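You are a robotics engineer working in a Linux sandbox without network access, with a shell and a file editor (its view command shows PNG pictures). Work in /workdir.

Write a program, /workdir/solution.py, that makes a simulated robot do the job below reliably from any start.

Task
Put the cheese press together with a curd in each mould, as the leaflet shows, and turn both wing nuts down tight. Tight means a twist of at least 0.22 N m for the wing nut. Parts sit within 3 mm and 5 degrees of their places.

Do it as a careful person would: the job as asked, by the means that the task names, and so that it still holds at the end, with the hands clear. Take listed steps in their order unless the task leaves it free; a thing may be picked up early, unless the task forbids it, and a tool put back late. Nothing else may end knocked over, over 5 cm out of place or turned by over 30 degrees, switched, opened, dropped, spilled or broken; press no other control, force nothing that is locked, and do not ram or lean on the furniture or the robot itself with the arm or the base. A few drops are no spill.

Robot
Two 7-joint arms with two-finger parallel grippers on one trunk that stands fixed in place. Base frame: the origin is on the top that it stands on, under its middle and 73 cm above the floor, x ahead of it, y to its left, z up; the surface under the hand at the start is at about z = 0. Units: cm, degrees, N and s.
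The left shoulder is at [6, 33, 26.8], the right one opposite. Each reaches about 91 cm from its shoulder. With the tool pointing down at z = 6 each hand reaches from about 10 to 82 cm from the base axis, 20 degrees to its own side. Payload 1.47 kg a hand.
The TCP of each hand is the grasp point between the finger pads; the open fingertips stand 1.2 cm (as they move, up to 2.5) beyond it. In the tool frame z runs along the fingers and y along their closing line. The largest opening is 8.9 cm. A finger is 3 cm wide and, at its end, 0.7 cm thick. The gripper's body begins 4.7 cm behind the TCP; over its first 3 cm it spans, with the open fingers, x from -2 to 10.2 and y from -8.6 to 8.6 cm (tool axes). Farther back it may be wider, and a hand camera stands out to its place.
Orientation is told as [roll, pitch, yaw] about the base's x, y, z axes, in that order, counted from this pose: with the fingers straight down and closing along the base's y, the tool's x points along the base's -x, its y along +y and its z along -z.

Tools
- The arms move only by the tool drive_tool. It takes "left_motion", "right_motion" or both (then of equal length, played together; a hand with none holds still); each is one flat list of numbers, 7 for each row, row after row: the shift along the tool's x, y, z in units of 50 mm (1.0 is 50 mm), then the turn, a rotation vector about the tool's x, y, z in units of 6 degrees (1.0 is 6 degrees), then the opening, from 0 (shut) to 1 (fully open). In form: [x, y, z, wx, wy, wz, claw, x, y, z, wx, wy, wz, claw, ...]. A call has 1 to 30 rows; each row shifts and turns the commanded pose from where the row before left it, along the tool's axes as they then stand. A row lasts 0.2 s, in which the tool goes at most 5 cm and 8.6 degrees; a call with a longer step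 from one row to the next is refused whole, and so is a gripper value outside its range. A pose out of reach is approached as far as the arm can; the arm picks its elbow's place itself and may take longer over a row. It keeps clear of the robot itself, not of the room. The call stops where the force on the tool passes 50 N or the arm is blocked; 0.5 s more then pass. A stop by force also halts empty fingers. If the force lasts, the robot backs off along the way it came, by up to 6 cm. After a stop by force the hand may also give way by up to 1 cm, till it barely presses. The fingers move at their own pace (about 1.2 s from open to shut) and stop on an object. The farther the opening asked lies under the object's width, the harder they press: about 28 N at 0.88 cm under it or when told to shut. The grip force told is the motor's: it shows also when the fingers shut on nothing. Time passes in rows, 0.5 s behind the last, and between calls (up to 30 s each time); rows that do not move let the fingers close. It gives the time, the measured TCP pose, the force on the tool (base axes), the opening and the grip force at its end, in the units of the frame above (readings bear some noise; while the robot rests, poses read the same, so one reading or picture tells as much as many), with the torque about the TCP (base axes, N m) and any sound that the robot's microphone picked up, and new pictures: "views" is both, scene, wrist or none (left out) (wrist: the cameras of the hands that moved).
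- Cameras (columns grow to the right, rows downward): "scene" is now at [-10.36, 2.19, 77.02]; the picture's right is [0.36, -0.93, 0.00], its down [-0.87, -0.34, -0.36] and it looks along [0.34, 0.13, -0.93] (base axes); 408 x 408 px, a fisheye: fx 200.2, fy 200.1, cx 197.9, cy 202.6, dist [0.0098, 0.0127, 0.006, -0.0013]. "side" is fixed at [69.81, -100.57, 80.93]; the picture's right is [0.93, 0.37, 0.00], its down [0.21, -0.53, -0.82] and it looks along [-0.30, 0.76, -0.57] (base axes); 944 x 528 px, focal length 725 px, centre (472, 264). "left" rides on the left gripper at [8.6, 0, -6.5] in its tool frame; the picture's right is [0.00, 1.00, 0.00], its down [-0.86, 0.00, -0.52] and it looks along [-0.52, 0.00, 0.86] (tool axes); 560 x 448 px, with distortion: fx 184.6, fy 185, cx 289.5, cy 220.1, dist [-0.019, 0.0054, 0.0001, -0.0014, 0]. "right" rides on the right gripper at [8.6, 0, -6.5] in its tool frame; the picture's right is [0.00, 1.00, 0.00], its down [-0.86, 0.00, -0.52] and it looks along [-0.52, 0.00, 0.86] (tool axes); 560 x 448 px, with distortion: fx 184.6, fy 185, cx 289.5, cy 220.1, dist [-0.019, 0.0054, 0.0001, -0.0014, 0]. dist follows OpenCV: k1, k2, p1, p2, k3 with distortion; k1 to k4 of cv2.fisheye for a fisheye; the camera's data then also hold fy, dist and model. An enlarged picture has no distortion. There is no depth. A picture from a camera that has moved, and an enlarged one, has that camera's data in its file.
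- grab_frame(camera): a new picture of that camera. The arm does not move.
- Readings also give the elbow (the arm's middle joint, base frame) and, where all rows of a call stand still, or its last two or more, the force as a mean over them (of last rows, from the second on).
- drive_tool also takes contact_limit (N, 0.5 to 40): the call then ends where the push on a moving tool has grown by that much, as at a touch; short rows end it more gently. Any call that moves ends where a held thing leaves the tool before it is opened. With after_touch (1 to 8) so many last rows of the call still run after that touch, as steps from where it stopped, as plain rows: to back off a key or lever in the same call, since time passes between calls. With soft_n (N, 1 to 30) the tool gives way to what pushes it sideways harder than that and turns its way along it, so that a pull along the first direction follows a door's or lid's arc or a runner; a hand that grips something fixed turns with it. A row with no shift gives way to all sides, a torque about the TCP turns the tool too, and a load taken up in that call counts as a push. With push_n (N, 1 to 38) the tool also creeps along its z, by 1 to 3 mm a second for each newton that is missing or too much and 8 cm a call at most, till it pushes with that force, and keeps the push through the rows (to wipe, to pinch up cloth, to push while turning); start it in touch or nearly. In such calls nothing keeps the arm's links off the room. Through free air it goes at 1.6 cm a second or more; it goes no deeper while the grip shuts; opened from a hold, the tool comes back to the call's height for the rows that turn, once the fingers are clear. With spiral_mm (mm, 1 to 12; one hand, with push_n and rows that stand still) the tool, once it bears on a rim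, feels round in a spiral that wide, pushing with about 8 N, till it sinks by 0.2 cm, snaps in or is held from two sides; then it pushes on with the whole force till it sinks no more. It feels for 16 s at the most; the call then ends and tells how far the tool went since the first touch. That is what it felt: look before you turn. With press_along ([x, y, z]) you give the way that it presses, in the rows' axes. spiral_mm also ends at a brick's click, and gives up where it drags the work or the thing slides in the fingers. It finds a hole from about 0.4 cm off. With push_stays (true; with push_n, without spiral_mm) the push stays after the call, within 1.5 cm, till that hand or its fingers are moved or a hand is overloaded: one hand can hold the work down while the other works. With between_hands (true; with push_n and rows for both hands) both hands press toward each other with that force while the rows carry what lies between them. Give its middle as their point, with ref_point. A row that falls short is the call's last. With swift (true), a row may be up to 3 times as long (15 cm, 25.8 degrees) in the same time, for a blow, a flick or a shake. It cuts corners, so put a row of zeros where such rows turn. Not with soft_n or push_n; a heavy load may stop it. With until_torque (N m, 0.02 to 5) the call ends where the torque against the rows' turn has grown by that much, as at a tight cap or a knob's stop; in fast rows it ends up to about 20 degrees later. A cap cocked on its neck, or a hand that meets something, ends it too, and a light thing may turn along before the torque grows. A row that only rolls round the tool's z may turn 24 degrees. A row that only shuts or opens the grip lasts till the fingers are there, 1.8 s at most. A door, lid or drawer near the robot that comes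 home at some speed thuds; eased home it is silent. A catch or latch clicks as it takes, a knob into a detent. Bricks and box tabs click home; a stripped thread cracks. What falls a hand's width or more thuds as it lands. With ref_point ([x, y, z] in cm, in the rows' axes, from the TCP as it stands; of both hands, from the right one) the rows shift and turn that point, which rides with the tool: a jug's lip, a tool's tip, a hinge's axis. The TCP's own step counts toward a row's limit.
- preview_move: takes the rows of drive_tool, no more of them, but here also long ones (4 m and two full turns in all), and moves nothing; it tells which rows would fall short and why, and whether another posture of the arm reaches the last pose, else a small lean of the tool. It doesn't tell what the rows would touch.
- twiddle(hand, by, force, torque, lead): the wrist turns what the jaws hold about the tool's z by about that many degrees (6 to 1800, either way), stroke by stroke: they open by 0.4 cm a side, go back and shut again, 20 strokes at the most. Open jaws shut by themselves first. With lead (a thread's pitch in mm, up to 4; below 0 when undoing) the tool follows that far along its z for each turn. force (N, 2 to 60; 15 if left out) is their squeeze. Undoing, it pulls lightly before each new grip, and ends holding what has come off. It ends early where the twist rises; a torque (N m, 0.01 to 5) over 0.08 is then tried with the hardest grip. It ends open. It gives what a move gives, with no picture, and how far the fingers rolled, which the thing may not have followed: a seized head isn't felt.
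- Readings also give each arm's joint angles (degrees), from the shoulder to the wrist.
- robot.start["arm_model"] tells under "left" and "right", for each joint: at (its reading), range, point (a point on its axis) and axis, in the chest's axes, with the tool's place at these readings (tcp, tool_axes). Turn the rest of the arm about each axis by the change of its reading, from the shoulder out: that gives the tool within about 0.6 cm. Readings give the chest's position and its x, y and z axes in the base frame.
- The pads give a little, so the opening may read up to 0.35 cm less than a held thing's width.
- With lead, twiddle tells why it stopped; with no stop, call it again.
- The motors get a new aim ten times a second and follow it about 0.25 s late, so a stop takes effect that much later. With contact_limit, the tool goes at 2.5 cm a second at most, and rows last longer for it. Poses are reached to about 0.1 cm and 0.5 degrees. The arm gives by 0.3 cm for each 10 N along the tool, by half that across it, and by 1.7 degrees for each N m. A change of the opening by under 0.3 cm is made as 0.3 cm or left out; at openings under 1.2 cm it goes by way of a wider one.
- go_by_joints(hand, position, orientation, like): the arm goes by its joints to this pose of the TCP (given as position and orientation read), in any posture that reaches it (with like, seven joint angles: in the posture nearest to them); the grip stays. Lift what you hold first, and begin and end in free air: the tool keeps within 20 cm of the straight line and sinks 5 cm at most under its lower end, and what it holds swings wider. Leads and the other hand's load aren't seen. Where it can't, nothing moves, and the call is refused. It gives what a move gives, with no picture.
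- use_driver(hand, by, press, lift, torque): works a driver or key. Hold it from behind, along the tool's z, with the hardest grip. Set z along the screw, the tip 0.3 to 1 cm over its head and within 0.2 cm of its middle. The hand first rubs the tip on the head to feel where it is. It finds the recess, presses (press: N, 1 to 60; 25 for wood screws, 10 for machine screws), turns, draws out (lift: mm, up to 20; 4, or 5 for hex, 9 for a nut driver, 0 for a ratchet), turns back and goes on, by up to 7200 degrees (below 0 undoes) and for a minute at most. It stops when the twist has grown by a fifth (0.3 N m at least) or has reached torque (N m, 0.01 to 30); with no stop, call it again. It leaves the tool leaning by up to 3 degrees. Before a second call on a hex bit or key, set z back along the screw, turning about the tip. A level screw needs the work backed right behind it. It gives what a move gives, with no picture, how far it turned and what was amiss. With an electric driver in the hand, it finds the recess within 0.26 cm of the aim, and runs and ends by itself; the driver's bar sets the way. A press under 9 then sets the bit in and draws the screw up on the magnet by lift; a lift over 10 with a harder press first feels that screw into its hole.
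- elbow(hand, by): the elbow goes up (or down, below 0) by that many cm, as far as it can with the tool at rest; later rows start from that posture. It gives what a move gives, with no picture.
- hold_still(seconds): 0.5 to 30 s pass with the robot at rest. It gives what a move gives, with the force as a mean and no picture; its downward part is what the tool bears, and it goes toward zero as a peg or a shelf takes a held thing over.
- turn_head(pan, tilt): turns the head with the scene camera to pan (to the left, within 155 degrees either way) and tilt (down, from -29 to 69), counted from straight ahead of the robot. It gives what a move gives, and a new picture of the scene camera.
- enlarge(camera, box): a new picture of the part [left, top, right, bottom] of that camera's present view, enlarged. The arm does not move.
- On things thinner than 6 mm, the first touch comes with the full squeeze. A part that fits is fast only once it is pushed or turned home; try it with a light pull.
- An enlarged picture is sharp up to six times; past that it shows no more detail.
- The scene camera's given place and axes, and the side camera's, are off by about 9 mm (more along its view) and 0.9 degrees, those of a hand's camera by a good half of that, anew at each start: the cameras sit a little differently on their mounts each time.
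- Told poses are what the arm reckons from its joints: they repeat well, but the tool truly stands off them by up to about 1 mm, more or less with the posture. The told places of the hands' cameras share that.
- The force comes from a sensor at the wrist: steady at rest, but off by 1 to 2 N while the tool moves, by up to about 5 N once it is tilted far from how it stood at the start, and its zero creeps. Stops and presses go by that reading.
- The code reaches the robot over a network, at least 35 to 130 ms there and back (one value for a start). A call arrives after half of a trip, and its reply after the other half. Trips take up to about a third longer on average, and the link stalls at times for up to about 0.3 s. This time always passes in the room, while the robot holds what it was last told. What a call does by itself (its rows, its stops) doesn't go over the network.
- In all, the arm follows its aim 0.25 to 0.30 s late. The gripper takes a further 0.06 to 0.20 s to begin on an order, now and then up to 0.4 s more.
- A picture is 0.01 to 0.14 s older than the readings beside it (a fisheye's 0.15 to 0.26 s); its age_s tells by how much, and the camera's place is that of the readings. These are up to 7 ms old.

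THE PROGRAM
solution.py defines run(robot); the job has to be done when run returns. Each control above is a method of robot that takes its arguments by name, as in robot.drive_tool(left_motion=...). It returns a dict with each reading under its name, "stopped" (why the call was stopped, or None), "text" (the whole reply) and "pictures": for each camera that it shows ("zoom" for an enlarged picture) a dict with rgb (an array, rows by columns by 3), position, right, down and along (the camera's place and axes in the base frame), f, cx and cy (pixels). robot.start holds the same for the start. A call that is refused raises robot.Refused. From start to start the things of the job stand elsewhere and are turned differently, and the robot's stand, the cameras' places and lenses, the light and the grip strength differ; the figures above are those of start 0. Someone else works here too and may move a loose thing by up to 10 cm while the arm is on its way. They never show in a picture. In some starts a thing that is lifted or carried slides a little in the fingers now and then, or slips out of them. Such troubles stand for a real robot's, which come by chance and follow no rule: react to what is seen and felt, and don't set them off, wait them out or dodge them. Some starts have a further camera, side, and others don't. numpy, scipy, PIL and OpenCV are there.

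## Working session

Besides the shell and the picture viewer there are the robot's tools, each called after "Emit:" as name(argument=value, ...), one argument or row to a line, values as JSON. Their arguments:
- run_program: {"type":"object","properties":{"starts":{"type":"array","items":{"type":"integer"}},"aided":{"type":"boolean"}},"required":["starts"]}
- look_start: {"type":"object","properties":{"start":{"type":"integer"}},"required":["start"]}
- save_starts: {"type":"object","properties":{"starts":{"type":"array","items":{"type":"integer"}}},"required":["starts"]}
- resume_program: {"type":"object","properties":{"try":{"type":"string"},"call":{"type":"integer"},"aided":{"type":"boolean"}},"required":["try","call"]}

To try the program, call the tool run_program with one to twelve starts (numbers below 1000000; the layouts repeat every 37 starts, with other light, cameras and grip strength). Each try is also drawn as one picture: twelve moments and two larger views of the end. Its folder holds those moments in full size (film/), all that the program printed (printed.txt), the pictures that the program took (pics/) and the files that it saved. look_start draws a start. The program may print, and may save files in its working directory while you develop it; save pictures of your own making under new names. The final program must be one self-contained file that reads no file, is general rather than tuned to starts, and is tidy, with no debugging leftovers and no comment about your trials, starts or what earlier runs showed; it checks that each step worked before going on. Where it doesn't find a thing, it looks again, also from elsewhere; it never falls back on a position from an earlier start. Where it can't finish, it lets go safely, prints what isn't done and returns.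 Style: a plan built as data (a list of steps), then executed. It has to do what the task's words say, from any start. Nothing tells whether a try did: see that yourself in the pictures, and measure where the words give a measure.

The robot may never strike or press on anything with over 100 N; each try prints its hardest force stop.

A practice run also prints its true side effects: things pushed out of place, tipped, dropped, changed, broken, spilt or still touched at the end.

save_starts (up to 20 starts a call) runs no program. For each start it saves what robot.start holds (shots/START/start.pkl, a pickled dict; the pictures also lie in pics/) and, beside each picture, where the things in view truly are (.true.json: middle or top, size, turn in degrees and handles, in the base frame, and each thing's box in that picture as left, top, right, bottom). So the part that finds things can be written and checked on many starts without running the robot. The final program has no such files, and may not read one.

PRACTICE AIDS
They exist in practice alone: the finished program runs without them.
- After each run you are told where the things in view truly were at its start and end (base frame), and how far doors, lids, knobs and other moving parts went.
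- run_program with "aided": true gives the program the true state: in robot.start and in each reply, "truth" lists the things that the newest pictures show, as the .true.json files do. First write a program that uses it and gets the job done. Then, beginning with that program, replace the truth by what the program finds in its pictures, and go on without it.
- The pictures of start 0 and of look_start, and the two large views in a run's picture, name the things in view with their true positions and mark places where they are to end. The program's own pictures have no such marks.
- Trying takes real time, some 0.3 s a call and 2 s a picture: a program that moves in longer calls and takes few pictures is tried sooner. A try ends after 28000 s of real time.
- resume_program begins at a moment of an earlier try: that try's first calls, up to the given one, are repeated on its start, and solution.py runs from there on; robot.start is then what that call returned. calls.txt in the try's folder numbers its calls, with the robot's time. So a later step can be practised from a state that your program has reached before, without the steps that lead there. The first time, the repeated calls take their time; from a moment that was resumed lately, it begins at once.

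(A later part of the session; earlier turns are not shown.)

```bash
cd /workdir && wc -l src/*.py dev/*.py && cat src/a_geometry.py src/b_kit.py
```

```text
   191 src/a_geometry.py
   174 src/b_kit.py
   156 src/c_fit.py
   222 src/d_find.py
   174 src/e_arm.py
   208 src/f_grasp.py
   619 src/g_work.py
    23 src/h_plan.py
    22 dev/cal0.py
    44 dev/cal1.py
    31 dev/col.py
    16 dev/crop.py
     8 dev/data.py
    20 dev/det.py
    20 dev/devcam.py
    30 dev/dims.py
    40 dev/e1.py
    41 dev/e2.py
    39 dev/e3.py
    58 dev/explib.py
     3 dev/hl.py
    57 dev/hooks.py
    31 dev/m2.py
     7 dev/m3.py
    26 dev/m4.py
    35 dev/mc.py
    55 dev/meas.py
    11 dev/mont.py
    15 dev/nuthead.py
    22 dev/off.py
    10 dev/offs.py
    11 dev/ov.py
    10 dev/ovs.py
    20 dev/plan_test.py
    18 dev/r1.py
    30 dev/r10.py
    20 dev/r2.py
    36 dev/r3.py
    35 dev/r4.py
    25 dev/r5.py
    23 dev/r6.py
    25 dev/r7.py
    46 dev/r8.py
    21 dev/r9.py
     3 dev/sub.py
     7 dev/truth.py
  2738 total
"""Puts the cheese press together as its leaflet shows and turns both wing nuts down tight.

Units are cm, degrees and N. A pose is a 4 x 4 matrix in the robot's base frame.
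"""
import contextlib
import functools
import heapq
import itertools
from dataclasses import dataclass, replace

import cv2
import numpy as np
from scipy import ndimage
from scipy.optimize import least_squares
from scipy.spatial import ConvexHull
from scipy.spatial.distance import cdist
from scipy.spatial.transform import Rotation

# ---------------------------------------------------------------- geometry

X, Y, Z = np.eye(3)


def turn(vector):
    """Rotation matrix (or matrices) of a rotation vector in degrees."""
    return Rotation.from_rotvec(vector, degrees=True).as_matrix()


def turn_vector(matrix):
    return Rotation.from_matrix(matrix).as_rotvec(degrees=True)


def pose(place=(0, 0, 0), axes=np.eye(3)):
    result = np.eye(4)
    result[:3, :3], result[:3, 3] = axes, place
    return result


def spin(vector):
    return pose(axes=turn(vector))


def inverse(frame):
    return pose(-frame[:3, :3].T @ frame[:3, 3], frame[:3, :3].T)


def carry(frame, points):
    return np.asarray(points) @ frame[:3, :3].T + frame[:3, 3]


def unit(vectors):
    return vectors / np.maximum(np.linalg.norm(vectors, axis=-1, keepdims=True), 1e-12)


def wrap(angle):
    return (angle + 180) % 360 - 180


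def heading(vector):
    return np.degrees(np.arctan2(vector[1], vector[0]))


def swing(start, end):
    """Rotation vector of the shortest turn that takes one direction to another."""
    axis = np.cross(start, end)
    return unit(axis) * np.degrees(np.arctan2(np.linalg.norm(axis), np.dot(start, end)))


def lean(frame):
    """Angle between a frame's z and the vertical."""
    return np.degrees(np.arccos(np.clip(frame[2, 2], -1, 1)))


def differences(frames):
    """Shift and turn from each pose to the next, in the axes of the former."""
    steps = np.linalg.inv(frames[:-1]) @ frames[1:]
    return np.c_[steps[:, :3, 3], turn_vector(steps[:, :3, :3])]


def alike(first, second, distance, angle):
    miss = differences(np.array([first, second]))[0]
    return np.linalg.norm(miss[:3]) < distance and np.linalg.norm(miss[3:]) < angle


class Convex:
    """The convex hull of some corners, less some convex holes."""

    def __init__(self, corners, holes=()):
        self.corners, self.holes = np.asarray(corners, float), holes
        planes = np.unique(ConvexHull(self.corners).equations.round(6), axis=0)
        self.normals, self.offsets = planes[:, :3].T, planes[:, 3]

    def distance(self, points):
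        gap = (points @ self.normals + self.offsets).max(-1)
        for hole in self.holes:
            gap = np.maximum(gap, -hole.distance(points))
        return gap

    def span(self, points, rays, grow):
        """How far along each ray it enters and leaves the hull."""
        height = points @ self.normals + self.offsets - grow
        slope = rays @ self.normals
        slope[np.abs(slope) < 1e-9] = 1e-9
        crossing = -height / slope
        return (np.maximum(np.where(slope < 0, crossing, -1e9).max(1), 0),
                np.minimum(np.where(slope > 0, crossing, 1e9).min(1), 1))

    def hides(self, points, eye, grow):
        rays = eye - points
        enter, leave = self.span(points, rays, grow)
        hidden = leave > enter
        for hole in self.holes:
            hole_enter, hole_leave = hole.span(points, rays, -grow)
            hidden &= (hole_enter > enter) | (hole_leave < leave)
        return hidden


def box(xs, ys, zs, holes=()):
    return Convex(list(itertools.product(xs, ys, zs)), holes)


def circle(radius, z, x=0.0, count=24):
    angle = np.arange(count + 1) * 2 * np.pi / count
    return np.c_[x + radius * np.cos(angle), radius * np.sin(angle), np.full(count + 1, z)]


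def drum(radius, low, high, x=0.0, holes=()):
    return Convex(np.r_[circle(radius, low, x), circle(radius, high, x)], holes)


def rectangle(half_x, half_y, z, x=0.0):
    return np.array([[x + a * half_x, b * half_y, z] for a, b in ((1, 1), (-1, 1), (-1, -1), (1, -1), (1, 1))])


class Shape:
    """A rigid thing: its solids, and the edges that show in a picture.

    paths are polylines, rings are (radius, z, x) and walls are upright cylinders (radius, low, high, x).
    """

    def __init__(self, solids, paths=(), rings=(), walls=(), step=0.5):
        self.solids, self.step = solids, step
        points, tangents, radii = [np.zeros((0, 3))], [np.zeros((0, 3))], []

        def add_line(start, end, radius):
            count = max(1, round(np.linalg.norm(end - start) / step))
            points.append(start + np.outer((np.arange(count) + 0.5) / count, end - start))
            tangents.append(np.tile(unit(end - start), (count, 1)))
            radii.extend([radius] * count)

        for path in paths:
            for start, end in zip(path, path[1:]):
                add_line(start, end, 0)
        for radius, z, x in rings:
            ring = circle(radius, z, x, max(16, round(2 * np.pi * radius / step)))[:-1]
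            points.append(ring)
            tangents.append(unit(np.cross(Z, ring - x * X)))
            radii.extend([0] * len(ring))
        for radius, low, high, x in walls:
            for side in (-1, 1):
                add_line(np.array([x, 0, low]), np.array([x, 0, high]), side * radius)
        self.points, self.tangents, self.radii = np.vstack(points), np.vstack(tangents), np.array(radii)
        self.corners = np.vstack([solid.corners for solid in solids])
        self.middle = (self.corners.min(0) + self.corners.max(0)) / 2
        self.reach = np.linalg.norm(self.corners - self.middle, axis=1).max()

    def outline(self, eye):
        """The edge points, with those of the walls put on their silhouettes as seen from eye."""
        toward = (eye - self.points) * [1, 1, 0]
        share = np.clip(self.radii / np.maximum(np.linalg.norm(toward, axis=1), 1e-6), -1, 1)[:, None]
        toward = unit(toward)
        return self.points + self.radii[:, None] * (share * toward + np.sqrt(1 - share ** 2) * np.cross(Z, toward))

    def distance(self, points):
        return np.min([solid.distance(points) for solid in self.solids], axis=0)

    def hides(self, points, eye, grow):
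        return np.any([solid.hides(points, eye, grow) for solid in self.solids], axis=0)

    def layer(self, inner, outer, count):
        """Points that lie between two distances from the surface."""
        low, high = self.corners.min(0) - outer, self.corners.max(0) + outer
        points = np.random.default_rng(0).uniform(low, high, (60000, 3))
        gap = self.distance(points)
        return points[(gap > inner) & (gap < outer)][:count]

    def probes(self):
        """A few points within the shape, a few just outside it, and a few on its edges."""
        edges = self.points[self.radii == 0]
        return self.layer(-1.0, -0.03, 90), self.layer(0.5, 1.1, 90), edges[::max(1, len(edges) // 50)]


# ---------------------------------------------------------------- the kit and the hand
# A part's origin is the middle of its underside; its x runs along its length.

RODS, MOULDS = (-14.2, 14.2), (0.0, -6.7, 6.7)
BASE_TOP, RECESS_FLOOR, ROD_TOP = 2.55, 2.1, 18.45
PLAIN_TIP = 1.1         # how far a nut slides onto a rod before the thread takes it
LEAD = 0.125            # how far it goes down in one turn
HUB = 1.72              # the diameter of a nut's hub
WING_LAG = 21           # by how much the wings trail the pads that hold the hub
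ROUND_THE_WINGS = 5.8   # the opening at which the fingers pass round a nut
FLOOR = 0.4             # thickness of the pan's and the moulds' floors
STEMS_TOP = RECESS_FLOOR + 2 * FLOOR + 4.2 + 7.2
NUT_SEAT = STEMS_TOP + 1.8 + 0.5
MAT_HALF, MAT_TOP = (43, 16), 1.0
DOWN = np.diag([-1.0, 1.0, -1.0])
FULL_OPENING = 8.9


def slab(half_x, half_y, height, holes=()):
    return box((-half_x, half_x), (-half_y, half_y), (0, height), holes)


def base_shape():
    recess = box((-11.9, 11.9), (-5.17, 5.17), (RECESS_FLOOR, 4))
    return Shape([slab(16.5, 6.5, BASE_TOP, [recess]), *(drum(0.4, BASE_TOP, ROD_TOP - 0.1, x) for x in RODS)],
                 [rectangle(16.5, 6.5, BASE_TOP), rectangle(16.5, 6.5, 0), rectangle(11.9, 5.17, BASE_TOP)],
                 [(radius, z, x) for x in RODS for radius, z in ((0.3, ROD_TOP), (0.4, ROD_TOP - 0.15))],
                 [(0.4, 8, ROD_TOP - 0.15, x) for x in RODS])


def pan_shape():
    return Shape([slab(11.75, 5, 2, [box((-11.45, 11.45), (-4.7, 4.7), (FLOOR, 3))])],
                 [rectangle(11.75, 5, 2), rectangle(11.75, 5, 0), rectangle(11.45, 4.7, 2)])


def holder_shape():
    tabs = (-10.68, 10.68)
    return Shape([slab(11.25, 4.5, 1, [drum(3, -1, 2, x) for x in MOULDS]),
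                  *(box((x - 0.45, x + 0.45), (-2.5, 2.5), (1, 3.4)) for x in tabs)],
                 [rectangle(11.25, 4.5, 1), rectangle(11.25, 4.5, 0), *(rectangle(0.4, 2.45, 3.3, x) for x in tabs)],
                 [(3, z, x) for x in MOULDS for z in (0, 1)])


def bar_shape(half_width, height, holes):
    return Shape([slab(16, half_width, height, [drum(radius, -1, height + 1, x) for radius, x in holes])],
                 [rectangle(16, half_width, z) for z in (0, height)],
                 [(radius, z, x) for radius, x in holes for z in (0, height)])


def tube_shape(radius, bore, height, floor=-1.0, step=0.4):
    rings = [(radius, 0, 0), (radius, height, 0), (bore, height, 0)] + [(bore, 0, 0)] * (floor < 0)
    return Shape([drum(radius, 0, height, 0, [drum(bore, floor, height + 1)])], [], rings,
                 [(radius, 0, height, 0)], step)


def curd_shape(flattened=1.0):
    rings = [circle(radius, z, count=32) * [1, flattened, 1] for radius, z in ((2, 0.02), (2.35, 0.4), (2.35, 3.8), (2, 4.18))]
    return Shape([Convex(np.vstack(rings))], rings, [], [(2.35 * flattened, 0.4, 3.8, 0)], 0.4)


def plunger_shape():
    return Shape([drum(2.45, 0, 1.4), Convex(np.r_[circle(0.8, 1.4), circle(0.8, 6.8), circle(0.5, 7.2)])], [],
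                 [(2.45, 0.1, 0), (2.45, 1.4, 0), (0.8, 6.8, 0), (0.5, 7.2, 0)],
                 [(2.45, 0.1, 1.4, 0), (0.8, 2.2, 6.8, 0)], 0.4)


def nut_shape():
    wing = np.array([(0.75, 0.24), (1.81, 0.52), (2.3, 1.32), (2.2, 2.2), (1.51, 2.28), (0.75, 1.28)])
    faces = [[np.c_[side * wing[:, 0], np.full(6, y), wing[:, 1]] for y in (-0.13, 0.13)] for side in (-1, 1)]
    return Shape([drum(0.86, 0, 1.23, 0, [drum(0.41, -1, 2)]), *(Convex(np.vstack(pair)) for pair in faces)],
                 faces[0] + faces[1], [(radius, z, 0) for radius in (0.86, 0.41) for z in (0, 1.23)],
                 [(0.86, 0, 1.23, 0)], 0.2)


@dataclass(frozen=True)
class Pinch:
    """A place to take a part by. Unless frame turns it, the hand comes from above and closes along the part's y."""
    middle: tuple
    width: float
    depths: tuple                       # how far past the middle the fingertips may go, best first
    pitches: tuple = (0,)               # how far the hand may lean about the closing line
    frame: tuple = (0, 0, 0)
    squeeze: float = 1.0                # how far under the width the fingers are told to close
    aside: float = 0.95                 # how far off the pads' middle a leaning hand may take it
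    askew: float = 0.0                  # how far a lying part may be rolled out of line with the fingers
    scoops: bool = False                # the fingertips have to close right on the surface


@dataclass(frozen=True, eq=False)
class Kind:
    name: str
    shape: Shape
    colour: str = ""
    count: int = 1
    pinches: tuple = ()
    round: bool = False                 # the same however it is turned about its z
    flips: bool = False                 # the same upside down
    drop: float = 0.0                   # how far above its seat it may be let go
    squeezed: Shape = None              # its shape between the fingers, if it is soft


ANY_PITCH = (0, 15, 30, 45, 57)
LENGTHWISE, ENDWISE = (0, 0, 90), (90, 0, 0)
MAT = Kind("mat", Shape([slab(*MAT_HALF, MAT_TOP)], [rectangle(*MAT_HALF, MAT_TOP)], step=1.0))
BASE = Kind("base", base_shape(), "brown")
PAN = Kind("pan", pan_shape(), "blue", 1, (Pinch((0, 4.85, 1.4), 0.3, (0.75, 0.4)),), drop=0.4)
HOLDER = Kind("mould holder", holder_shape(), "pale", 1,
              (Pinch((0, 0, 0.6), 8.0, (0.3,), frame=LENGTHWISE), Pinch((3.35, 0, 0.6), 1.3, (0.3,), frame=LENGTHWISE)))
MOULD = Kind("mould", tube_shape(2.9, 2.6, 6.5, FLOOR), "grey", 3,
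             (Pinch((0, 0, 4.8), 5.8, (1.2, 0.5), ANY_PITCH), Pinch((0, 0, 2.5), 5.8, (0.8,), (90, 135))), True)
CURD = Kind("curd", curd_shape(), "cream", 3, (Pinch((0, 0, 3.2), 4.7, (0.5,), ANY_PITCH, squeeze=0.65),),
            True, True, 3.9, curd_shape(0.91))
PLUNGER = Kind("plunger", plunger_shape(), "pale", 3, (Pinch((0, 0, 5.5), 1.6, (1.0, 0.4), ANY_PITCH),), True)
SPACER = Kind("spacer", tube_shape(1.0, 0.45, 8), "red", 2,
              (Pinch((0, 0, 7), 2.0, (0.9, 0.3), ANY_PITCH), Pinch((0, 0, 4.5), 2.0, (0.7, 0.3), (33, 45, 57, 90))),
              True, True, 3.6)
GUIDE_BAR = Kind("guide bar", bar_shape(2.0, 1.4, [(0.47, x) for x in RODS] + [(0.95, x) for x in MOULDS]), "pale", 1,
                 (Pinch((0, 0, 0.7), 4.0, (0.45, 0.0, -0.2)),), flips=True)
PRESS_BAR = Kind("press bar", bar_shape(1.6, 1.8, [(0.47, x) for x in RODS]), "dark", 1,
                 (Pinch((0, 0, 0.9), 3.2, (0.6, 0.1, -0.2)),), flips=True)
WASHER = Kind("washer", tube_shape(1.4, 0.45, 0.5, step=0.25), "grey", 2,
              (Pinch((0, 0, 0.25), 2.8, (0.5, 0.13), (0, 15)),), True, True, 0.9)
WING_TIPS = Pinch((0, 0, 1.4), 4.6, (0.9, 0.6), (0, 135), LENGTHWISE)
NUT = Kind("wing nut", nut_shape(), "brass", 2,
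           (WING_TIPS, Pinch((0, 0, 1.4), 4.6, (0.72, 0.55, 0.4), (90, 120), LENGTHWISE, aside=0.6, askew=21, scoops=True),
            Pinch((0, 0, 1.14), 2.28, (0.72, 0.55), (0,), ENDWISE, askew=21),
            Pinch((1.75, 0, 1.4), 0.3, (0.7,), (33, 45, 57, 90))))
# Let go at this tilt on the rim of its hub, a nut rocks upright.
TILTED = pose((0, -0.86, 0)) @ spin(X * 30) @ pose((0, 0.86, 0))
PARTS = (PAN, HOLDER, GUIDE_BAR, PRESS_BAR, MOULD, CURD, PLUNGER, SPACER, NUT, WASHER)

# To keep clear of: the arms' columns, the head's mast, the idle hand, and the leaflet on its stand (in the mat's frame).
COLUMN = Kind("column", Shape([drum(6.8, 0, 22)]))
MAST = Kind("mast", Shape([box((-10, 7.5), (-4.5, 4.5), (0, 13)), Convex(np.r_[rectangle(2, 2, 12), rectangle(2, 2, 62, -14)])]))
IDLE_HAND = Kind("hand", Shape([drum(12, -3, 35)]))
LEAFLET = Kind("leaflet", Shape([Convex([(x, y, z) for x in (-20, 24) for y, z in ((-17.3, 0), (-40, 0), (-32.7, 27))])]))

CAMERA = pose((8.6, 0, -6.5), turn(Y * -31.13) @ turn(Z * 90))


def fingertip(opening):
    """How far beyond the TCP the fingers end; they swing on links."""
    return np.sqrt(5.5 ** 2 - (opening / 2 - 0.9) ** 2) - 3.0


def block_surface(near, far, step):
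    """Points all over the block between two rectangles (x from, x to, y from, y to, z)."""
    sizes = np.maximum(near[1] - near[0], far[1] - far[0]), max(near[3] - near[2], far[3] - far[2]), near[4] - far[4]
    grid = np.array(list(itertools.product(*(np.linspace(0, 1, 1 + int(np.ceil(size / step))) for size in sizes))))
    u, v, w = grid[((grid == 0) | (grid == 1)).any(1)].T
    x0, x1, y0, y1, z = (np.outer(1 - w, near) + np.outer(w, far)).T
    return np.c_[x0 + u * (x1 - x0), y0 + v * (y1 - y0), z]


@functools.cache
def hand_model(opening):
    """The gripper in its tool frame: its shape, points on it, and the room that each point needs."""
    pad, tip = opening / 2, fingertip(opening)
    elbow = 4.8 + 0.85 * pad
    finger = [((-1.5, 1.5, pad, pad + 0.65, tip), (-1.5, 1.5, pad, pad + 0.65, tip - 3.8), 0.5, 0.0),
              ((-1, 1, pad, pad + 1.25, tip - 1.4), (-1.3, 1.3, pad, pad + 1.6, tip - 4.3), 0.7, 0.1),
              ((-0.8, 0.8, pad, pad + 2, tip - 4), (-0.8, 0.8, 2, elbow, -6), 0.7, 0.3),
              ((-0.8, 0.8, 4, elbow, -6), (-0.8, 0.8, 4, 5, -9), 0.7, 0.3)]
    blocks = [(block_surface(near, far, step) * [1, side, 1], room) for near, far, step, room in finger
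              for side in (-1, 1)]
    blocks += [(block_surface(near, far, 0.9), 0.4) for near, far in (
        ((-2, 2.7, -5.1, 5.1, -4.7), (-3.75, 3.75, -5.1, 5.1, -15)),
        ((-5.5, -3, -1.6, 1.6, -7.5), (-5.5, -3, -1.6, 1.6, -11.5)))]
    shape = Shape([Convex(points) for points, _ in blocks])
    blocks += [(block_surface((7.2, 10.9, -1.5, 1.5, -5.4), (3, 10.9, -1.5, 1.5, -12), 0.9), 0.4),
               (np.outer(np.arange(-18, -29, -2), Z), 5.5)]
    return shape, np.vstack([points for points, _ in blocks]), np.concatenate([[room] * len(p) for p, room in blocks])
```

```bash
cd /workdir && cat src/c_fit.py src/d_find.py
```

```text
# ---------------------------------------------------------------- pictures

class View:
    """An undistorted picture, its camera, and the things known to stand in the way."""

    def __init__(self, picture, correction, side):
        left, _, right = np.linalg.svd(np.array([picture[k] for k in ("right", "down", "along")]).T)
        self.told = pose(picture["position"], left @ right)
        self.rgb, self.side = picture["rgb"], side
        self.focal, self.centre = picture["f"], np.array([picture["cx"], picture["cy"]]) - 0.5
        self.tone = cv2.GaussianBlur(np.sqrt(self.rgb.astype(np.float32) + 8), (0, 0), 0.7)
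        self.tool, self.hand, self.shares = self.told @ inverse(CAMERA), [], None
        self.correct(correction)

    def correct(self, correction):
        self.frame = self.told @ correction
        self.eye = self.frame[:3, 3]

    def project(self, points):
        local = (points - self.eye) @ self.frame[:3, :3]
        depth = np.maximum(local[..., 2], 1e-3)
        return local[..., :2] / depth[..., None] * self.focal + self.centre, depth

    def inside(self, pixels, margin=2):
        return ((pixels >= margin) & (pixels <= np.array(self.rgb.shape[1::-1]) - 1 - margin)).all(-1)

    def open_to(self, points, obstacles):
        """Which points are in the picture and hidden by none of the (shape, pose, growth) obstacles."""
        free = self.inside(self.project(points)[0])
        for shape, frame, grow in [*self.hand, *obstacles]:
            to_middle = carry(frame, shape.middle) - self.eye
            rays = unit(points - self.eye)
            near = free & (np.linalg.norm(np.cross(rays, to_middle), axis=1) < shape.reach + 0.5)
            if near.any():
                back = inverse(frame)
                free[near] = ~shape.hides(carry(back, points[near]), carry(back, self.eye), grow)
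        return free

    def edges_across(self, pixels, normals, reach):
        """The three strongest edges within reach pixels of each point: offsets and strengths."""
        step = max(0.7, reach / 14)
        offsets = np.arange(-np.ceil(reach / step) - 2, np.ceil(reach / step) + 3) * step
        line = pixels[:, None] + offsets[:, None] * normals[:, None]
        along = (normals[:, ::-1] * [1, -1])[:, None] * max(1.2, step)
        profile = sum(cv2.remap(self.tone, (line + k * along).astype(np.float32), None, cv2.INTER_LINEAR,
                                borderMode=cv2.BORDER_REPLICATE) for k in (-1, 0, 1)) / 3
        slope = np.linalg.norm(profile[:, 2:] - profile[:, :-2], axis=2)
        before, peak, after = slope[:, :-2], slope[:, 1:-1], slope[:, 2:]
        strength = np.where((peak > before) & (peak >= after), peak, 0)
        place = offsets[2:-2] + step * (after - before) / np.maximum(2 * (2 * peak - before - after), 1e-6)
        best = np.argsort(-strength, axis=1)[:, :3]
        return np.take_along_axis(place, best, 1), np.take_along_axis(strength, best, 1)


def match_edges(shape, frame, views, obstacles, reach):
    """For each visible edge point: it, the direction across its edge, the size of a pixel there, its say
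    (less where edges crowd in the picture), and the distances to the picture's edges nearby with their strengths."""
    found = []
    for view in views:
        points = carry(frame, shape.outline(carry(inverse(frame), view.eye)))
        seen = view.open_to(points, [(shape, frame, -0.03), *obstacles])
        if seen.sum() < 4:
            continue
        points, tangents = points[seen], shape.tangents[seen] @ frame[:3, :3].T
        pixels, depth = view.project(points)
        normals = unit(view.project(points + 0.01 * tangents)[0] - pixels)[:, ::-1] * [1, -1]
        size = depth / view.focal
        across = np.c_[normals, -((pixels - view.centre) * normals).sum(1) / view.focal] @ view.frame[:3, :3].T
        offsets, strengths = view.edges_across(pixels, normals, max(2.5, reach / np.median(size)))
        apart = cdist(pixels, pixels, "sqeuclidean") * (size[:, None] / (0.4 * shape.step)) ** 2
        say = 1.1 / np.exp(-0.5 * np.minimum(apart, 30, dtype=np.float32)).sum(1)
        found.append((points, across, size, say, offsets * size[:, None], strengths))
    return [np.concatenate(column) for column in zip(*found)]


@dataclass
class Fit:
    pose: np.ndarray
    support: float          # the share of the visible edges that were found
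    count: int              # the number of visible edge points
    colour: float = 1.0     # the share of the visible surface that has the right colour

    @property
    def trust(self):
        return self.support * self.colour * min(1, self.count / 30)

    @property
    def close_trust(self):
        """The same from close by, where the hand's shadow dulls the colours."""
        return self.support * self.colour ** 0.4 * min(1, self.count / 20)


def fit_edges(shape, frame, views, obstacles=(), play=(2, 2, 2, 20, 20, 20), axes=np.eye(3), pivot=None, reach=0.6):
    """Moves a shape until its edges lie on those of the pictures.

    play is how far it is expected to shift (cm) and turn (degrees) along and about axes through its point pivot.
    """
    start, basis, pivot = frame, np.kron(np.eye(2), axes), shape.middle if pivot is None else pivot
    stiffness = basis @ np.diag(1 / np.r_[play[:3], np.radians(play[3:])] ** 2) @ basis.T
    support, count = 0.0, 0
    for width in [w for w in (2, 1.2, 0.8, 0.6, 0.4, 0.3) if w <= reach] + [0.2, 0.12]:
        matches = match_edges(shape, frame, views, obstacles, width)
        if not matches:
            return Fit(start, 0.0, 0)
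        points, across, size, say, offsets, strengths = matches
        middle = carry(frame, pivot)
        slopes = np.c_[across, np.cross(points - middle, across)]
        gone = np.r_[middle - carry(start, pivot), np.radians(turn_vector(frame[:3, :3] @ start[:3, :3].T))]
        trust = strengths ** 2 / (strengths ** 2 + 0.35 ** 2)
        step = np.zeros(6)
        for spread in np.linspace(0.6, 0.3, 6) * width:
            misses = offsets - (slopes @ step)[:, None]
            weights = trust * np.sqrt(strengths) * np.exp(-0.5 * (misses / np.hypot(spread, 0.5 * size)[:, None]) ** 2)
            weights = weights * (say / (weights.sum(1) + 0.3) / (0.06 ** 2 + (1.5 * size) ** 2))[:, None]
            step = np.linalg.solve(slopes.T * weights.sum(1) @ slopes + stiffness,
                                   slopes.T @ (weights * offsets).sum(1) - stiffness @ gone)
        frame = pose(middle + step[:3], turn(np.degrees(step[3:]))) @ pose(-middle) @ frame
        close = np.abs(offsets - (slopes @ step)[:, None]) < np.hypot(0.05, 0.8 * size)[:, None]
        support, count = np.average((trust * close).max(1), weights=say), round(say.sum())
    return Fit(frame, support, count)


def calibrate(views):
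    """How a hand's camera truly sits on its mount, from the features that its pictures share."""
    sift, matcher = cv2.SIFT_create(900, contrastThreshold=0.008, enable_precise_upscale=True), cv2.BFMatcher()
    features = []
    for view in views:
        keys, descriptors = sift.detectAndCompute(cv2.cvtColor(view.rgb, cv2.COLOR_RGB2GRAY), None)
        rays = np.c_[(np.array([key.pt for key in keys]) - view.centre) / view.focal, np.ones(len(keys))]
        above_hand = rays[:, 1] < 0.16
        features.append((unit(rays[above_hand]), descriptors[above_hand]))
    pairs = [(i, j, features[i][0][best.queryIdx], features[j][0][best.trainIdx])
             for i, j in itertools.combinations(range(len(views)), 2)
             for best, second in matcher.knnMatch(features[i][1], features[j][1], k=2)
             if best.distance < 0.75 * second.distance]
    if len(pairs) < 40:
        return np.eye(4)
    first, second, first_rays, second_rays = map(np.array, zip(*pairs))
    told = np.array([view.told for view in views])

    def misses(values, kept, spread):
        frames = told @ pose(values[:3], turn(values[3:]))
        baseline = frames[second, :3, 3] - frames[first, :3, 3]
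        ray_a = np.einsum("nij,nj->ni", frames[first, :3, :3], first_rays)
        ray_b = np.einsum("nij,nj->ni", frames[second, :3, :3], second_rays)
        plane_a, plane_b = np.cross(baseline, ray_a), np.cross(baseline, ray_b)
        pixels = (plane_a * ray_b).sum(1) / np.sqrt((plane_a ** 2 + plane_b ** 2).sum(1)) * views[0].focal
        return np.r_[pixels[kept] / spread, values / 0.6]

    values, everything = np.zeros(6), np.ones(len(pairs), bool)
    for limit in (10, 4, 2, 1.2):
        kept = np.abs(misses(values, everything, 1)[:-6]) < limit
        values = least_squares(misses, values, args=(kept, limit / 4), loss="cauchy").x
    return pose(values[:3], turn(values[3:]))


# ---------------------------------------------------------------- finding things

# Colours as seen beside the mat's green: log red/green, log blue/green and log brightness, with their spreads.
COLOURS = {"green": ((0, 0, 0), (0.08, 0.06, 0.4)),
           "table": ((0.57, -0.15, 0.28), (0.05, 0.07, 0.25)),
           "brown": ((0.63, -0.15, 0.08), (0.05, 0.07, 0.25)),
           "dark": ((0.58, -0.06, -0.3), (0.08, 0.07, 0.3)),
           "pale": ((0.47, -0.13, 0.55), (0.05, 0.06, 0.35)),
           "cream": ((0.36, 0.04, 0.75), (0.05, 0.05, 0.35)),
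           "grey": ((0.33, 0.14, 0.6), (0.05, 0.05, 0.5)),
           "blue": ((0.1, 0.35, 0), (0.14, 0.11, 0.6)),
           "red": ((1.15, 0.03, -0.4), (0.27, 0.15, 0.5)),
           "brass": ((0.58, -0.7, 0.1), (0.13, 0.27, 0.7))}


@dataclass(eq=False)
class Thing:
    kind: Kind
    pose: np.ndarray
    placed: bool = False

    @property
    def middle(self):
        return carry(self.pose, self.kind.shape.middle)

    def distance(self, points):
        return self.kind.shape.distance(carry(inverse(self.pose), points))


def as_obstacles(things):
    return [(thing.kind.shape, thing.pose, 0.08) for thing in things]


def is_green(rgb):
    red, green, blue = np.moveaxis(rgb.astype(np.float32), -1, 0)
    return (green > 1.18 * red + 2) & (green > 1.02 * blue)


def colour_shares(view):
    """For each colour, how surely each pixel has it; and under "edge", how surely an edge runs there."""
    if view.shares is None:
        rgb = cv2.GaussianBlur(view.rgb, (0, 0), 0.8).astype(np.float32)
        green = is_green(rgb)
        mat = np.median(rgb[green], axis=0) if green.mean() > 0.01 else rgb.mean() * np.array([0.5, 0.72, 0.6])
        logs = np.log((rgb + 4) / (mat + 4))
        features = np.stack([logs[..., 0] - logs[..., 1], logs[..., 2] - logs[..., 1], logs[..., 1]], -1)
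        odds = {name: (1 + (((features - np.float32(mean)) / np.float32(spread)) ** 2).sum(-1) / 4) ** -3.5
                for name, (mean, spread) in COLOURS.items()}
        best = np.max(list(odds.values()), axis=0) + 1e-3
        view.shares = {name: (odds[name] / best).astype(np.float16) for name in odds}
        slope = sum(cv2.Sobel(view.tone, cv2.CV_32F, *way) ** 2 for way in ((1, 0), (0, 1))).sum(-1)
        view.shares["edge"] = cv2.GaussianBlur(slope / (slope + 25), (0, 0), 1.0).astype(np.float16)
    return view.shares


def find_mat(views):
    """The pose of the mat, roughly, or None if the pictures do not show all of it."""
    grid = np.stack(np.meshgrid(np.arange(0, 85, 0.5), np.arange(-100, 100, 0.5), MAT_TOP, indexing="ij"), -1)[:, :, 0]
    green = np.any([is_green(cv2.remap(cv2.GaussianBlur(view.rgb, (0, 0), 1), np.float32(view.project(grid)[0]),
                                       None, cv2.INTER_LINEAR)) for view in views], axis=0)
    green = ndimage.binary_opening(green)
    labels, count = ndimage.label(ndimage.binary_dilation(green, iterations=8))
    if count == 0:
        return None
    green &= labels == 1 + np.argmax(ndimage.sum(green, labels, range(1, count + 1)))
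    middle, sides, angle = cv2.minAreaRect(np.float32(grid[green][:, :2]))
    if np.abs(np.sort(sides)[::-1] / 2 - MAT_HALF).max() > 3:
        return None
    return pose((*middle, 0), turn(Z * ((angle + 90 * (sides[1] > sides[0])) % 180)))


def floor_under(mat, points):
    return MAT_TOP * (np.abs(carry(inverse(mat.pose), points)[..., :2]) < MAT_HALF).all(-1)


class Hull:
    """A box of space that tells, for each colour, how well all pictures agree on that colour at each place."""

    CELL = 0.4

    def __init__(self, views, low, high, colours, things=()):
        self.low = np.asarray(low, float)
        axes = [np.arange(a, b, self.CELL, dtype=np.float32) for a, b in zip(low, high)]
        self.places = np.stack(np.meshgrid(*axes, indexing="ij"), -1)
        flat = self.places.reshape(len(axes[0]), -1, 3)
        colours = {*colours, "edge"}
        sums = {colour: np.zeros(flat.shape[:2], np.float32) for colour in colours}
        counts = np.full(flat.shape[:2], 0.7, np.float32)
        for view in views:
            pixels = np.float32(view.project(flat)[0])
            clear = np.ones(view.rgb.shape[:2], np.float32)
            for shape, frame, _ in [*view.hand, *as_obstacles(things)]:
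                for solid in shape.solids:
                    outline = np.clip(view.project(carry(frame, solid.corners))[0], -3000, 3000)
                    cv2.fillConvexPoly(clear, cv2.convexHull(np.int32(outline)), 0.15 * (frame is not view.tool))
            counts += cv2.remap(clear, pixels, None, cv2.INTER_NEAREST)
            for colour in colours:
                evidence = clear * np.log1p(8 * np.float32(colour_shares(view)[colour])) / np.log(9)
                sums[colour] += cv2.remap(np.float32(evidence), pixels, None, cv2.INTER_LINEAR)
        self.volumes = {colour: np.pad((sums[colour] / counts).reshape(self.places.shape[:3])[1:-1, 1:-1, :-1] ** 2,
                                       ((1, 1), (1, 1), (0, 1))) for colour in colours}
        for thing in things:
            self.carve(thing)

    def cells(self, points):
        return tuple(np.clip(np.rint((points[..., k] - self.low[k]) / self.CELL).astype(int), 0, size - 1)
                     for k, size in enumerate(self.places.shape[:3]))

    def carve(self, thing, colours=None):
        """Forgets what a thing accounts for."""
        corners = carry(thing.pose, thing.kind.shape.corners)
        low, high = self.cells(corners.min(0) - 0.6), self.cells(corners.max(0) + 0.6)
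        region = tuple(slice(a, b + 1) for a, b in zip(low, high))
        taken = thing.distance(self.places[region]) < 0.5
        for colour in self.volumes.keys() - {"edge"} if colours is None else colours:
            self.volumes[colour][region][taken] = 0

    def guesses(self, kind, mat, random):
        """Poses in which a part would fill its colour well: bred from many ways for it to stand or lie."""
        volume, shape = self.volumes[kind.colour], kind.shape
        inner, outer, rim = (points - shape.middle for points in shape.probes)
        edges = self.volumes["edge"] * ndimage.maximum_filter(volume, 3)
        radii = np.sqrt((inner ** 2).sum(1).mean() - (inner ** 2).mean(0)) + 0.3

        def spread(points, places, axes):
            return places[:, None] + points @ axes.transpose(0, 2, 1)

        def settle(places, axes, share):
            low = spread(rim, places, axes)
            height = (low[..., 2] - floor_under(mat, low)).min(1)
            return places - np.outer(height * ((random.random(len(places)) < share) | (height < 0)), Z)

        def merit(places, axes):
            return (volume[self.cells(spread(inner, places, axes))].mean(1)
                    - 0.8 * volume[self.cells(spread(outer, places, axes))].mean(1)
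                    + 2 * edges[self.cells(spread(rim, places, axes))].mean(1))

        count = 5000
        weights = np.maximum(volume - ndimage.uniform_filter(volume, (25, 25, 1)), 0) ** 3 * ndimage.maximum_filter(edges, 5)
        weights = weights.ravel().astype(float) + 1e-15
        seeds = self.places.reshape(-1, 3)[random.choice(len(weights), count, p=weights / weights.sum())]
        axes = (turn(np.outer(random.uniform(0, 360, count), Z))
                @ turn(np.outer(random.choice([0, 0, 0, 0, 20, -20, 90, 90, 110, 180], count), X)))
        places = settle(seeds - np.einsum("nij,nj->ni", axes, random.choice(inner, count)), axes, 0.7)
        merits = merit(places, axes)
        for step in (1.5, 1.2, 1.0, 0.8, 0.6, 0.5, 0.4, 0.3, 0.25, 0.2):
            order = np.argsort(-merits)
            niches = np.c_[np.floor(places[order] / 4), np.rint(axes[order, :, 2])]
            best = order[np.sort(np.unique(niches, axis=0, return_index=True)[1])[:round(10 + 40 * step)]]
            parents = np.repeat(best, 30)
            sway = random.normal(0, step, (len(parents), 3)) * (random.random((len(parents), 3)) < 0.4)
            new_axes = axes[parents] @ turn(np.degrees(sway / radii))
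            new_places = settle(places[parents] + random.normal(0, step, (len(parents), 3)) * [0.7, 0.7, 0.4], new_axes, 0.5)
            places, axes = np.r_[places[best], new_places], np.r_[axes[best], new_axes]
            merits = np.r_[merits[best], merit(new_places, new_axes)]
        chosen = []
        for k in np.argsort(-merits)[:400]:
            if merits[k] > max(0.06, 0.6 * merits.max()) and all(
                    np.linalg.norm(places[k] - places[j]) > 2 or abs(axes[k, :, 2] @ axes[j, :, 2] - 1) > 0.15 for j in chosen):
                chosen.append(k)
        return [(pose(places[k], axes[k]) @ pose(-shape.middle), merits[k]) for k in chosen[:6]]


def colour_match(kind, frame, views, obstacles):
    """The share of a part's visible surface that has its colour, if it stands so."""
    points, shares = carry(frame, kind.shape.probes[0]), [[0.5]]
    for view in views:
        columns, rows = np.rint(view.project(points[view.open_to(points, obstacles)])[0]).astype(int).T
        shares.append(np.sqrt(np.float32(colour_shares(view)[kind.colour][rows, columns])))
    return float(np.concatenate(shares).mean())


def tidy(kind, frame, mat):
    """A measured pose made exact: right way up if the part has no top, upright and resting if it nearly is."""
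    middle = pose(kind.shape.middle)
    if kind.flips and lean(frame) > 90:
        frame = frame @ middle @ spin(X * 180) @ inverse(middle)
    if lean(frame) < 4 and abs(frame[2, 0]) * kind.shape.reach < 0.25:
        frame = pose(carry(frame, kind.shape.middle), turn(swing(frame[:3, 2], Z)) @ frame[:3, :3]) @ inverse(middle)
    rim = carry(frame, np.r_[kind.shape.corners, kind.shape.probes[2]])
    height = (rim[:, 2] - floor_under(mat, rim)).min()
    return pose(-Z * height * (abs(height) < 0.35)) @ frame


def best_views(views, point):
    """The nearest pictures of a point, all by one hand: the two arms differ by a millimetre or two."""
    showing = sorted((view for view in views if view.inside(view.project(point)[0], 10)),
                     key=lambda view: np.linalg.norm(view.eye - point))
    by_hand = [[view for view in showing if view.side == side][:6] for side in (-1, 1)]
    return max(by_hand, key=lambda group: sum(1 / np.linalg.norm(view.eye - point) ** 2 for view in group))


def examine(kind, guess, views, others, **options):
    """Fits a part to the pictures near a guess, and checks its colour."""
    views = best_views(views, carry(guess, kind.shape.middle)) if len(views) > 1 else views
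    obstacles = as_obstacles(others)
    fit = fit_edges(kind.shape, guess, views, obstacles, **options)
    return replace(fit, colour=colour_match(kind, fit.pose, views, obstacles))


def detect(kind, count, hull, views, mat, known):
    """Up to count more things of a kind, besides the known ones."""
    random, found = np.random.default_rng(len(known)), []
    for _ in range(count + 3):
        guesses = hull.guesses(kind, mat, random)
        rated = [examine(kind, guess, views, known + found, reach=0.8) for guess, _ in guesses]
        DEBUG(kind, rated, guesses)  # dev
        before = len(found)
        for fit in sorted(rated, key=lambda fit: (0.3 - fit.trust) * fit.count):
            thing = Thing(kind, tidy(kind, fit.pose, mat))
            body = carry(thing.pose, kind.shape.probes[0])
            if (len(found) < count and fit.trust > 0.52
                    and all(np.mean(other.distance(body) < 0) < 0.1 for other in known + found)):
                found.append(thing)
                hull.carve(thing)
        if len(found) == count or not guesses:
            break
        if len(found) == before:
            hull.carve(Thing(kind, guesses[0][0]), [kind.colour])
    return found
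```

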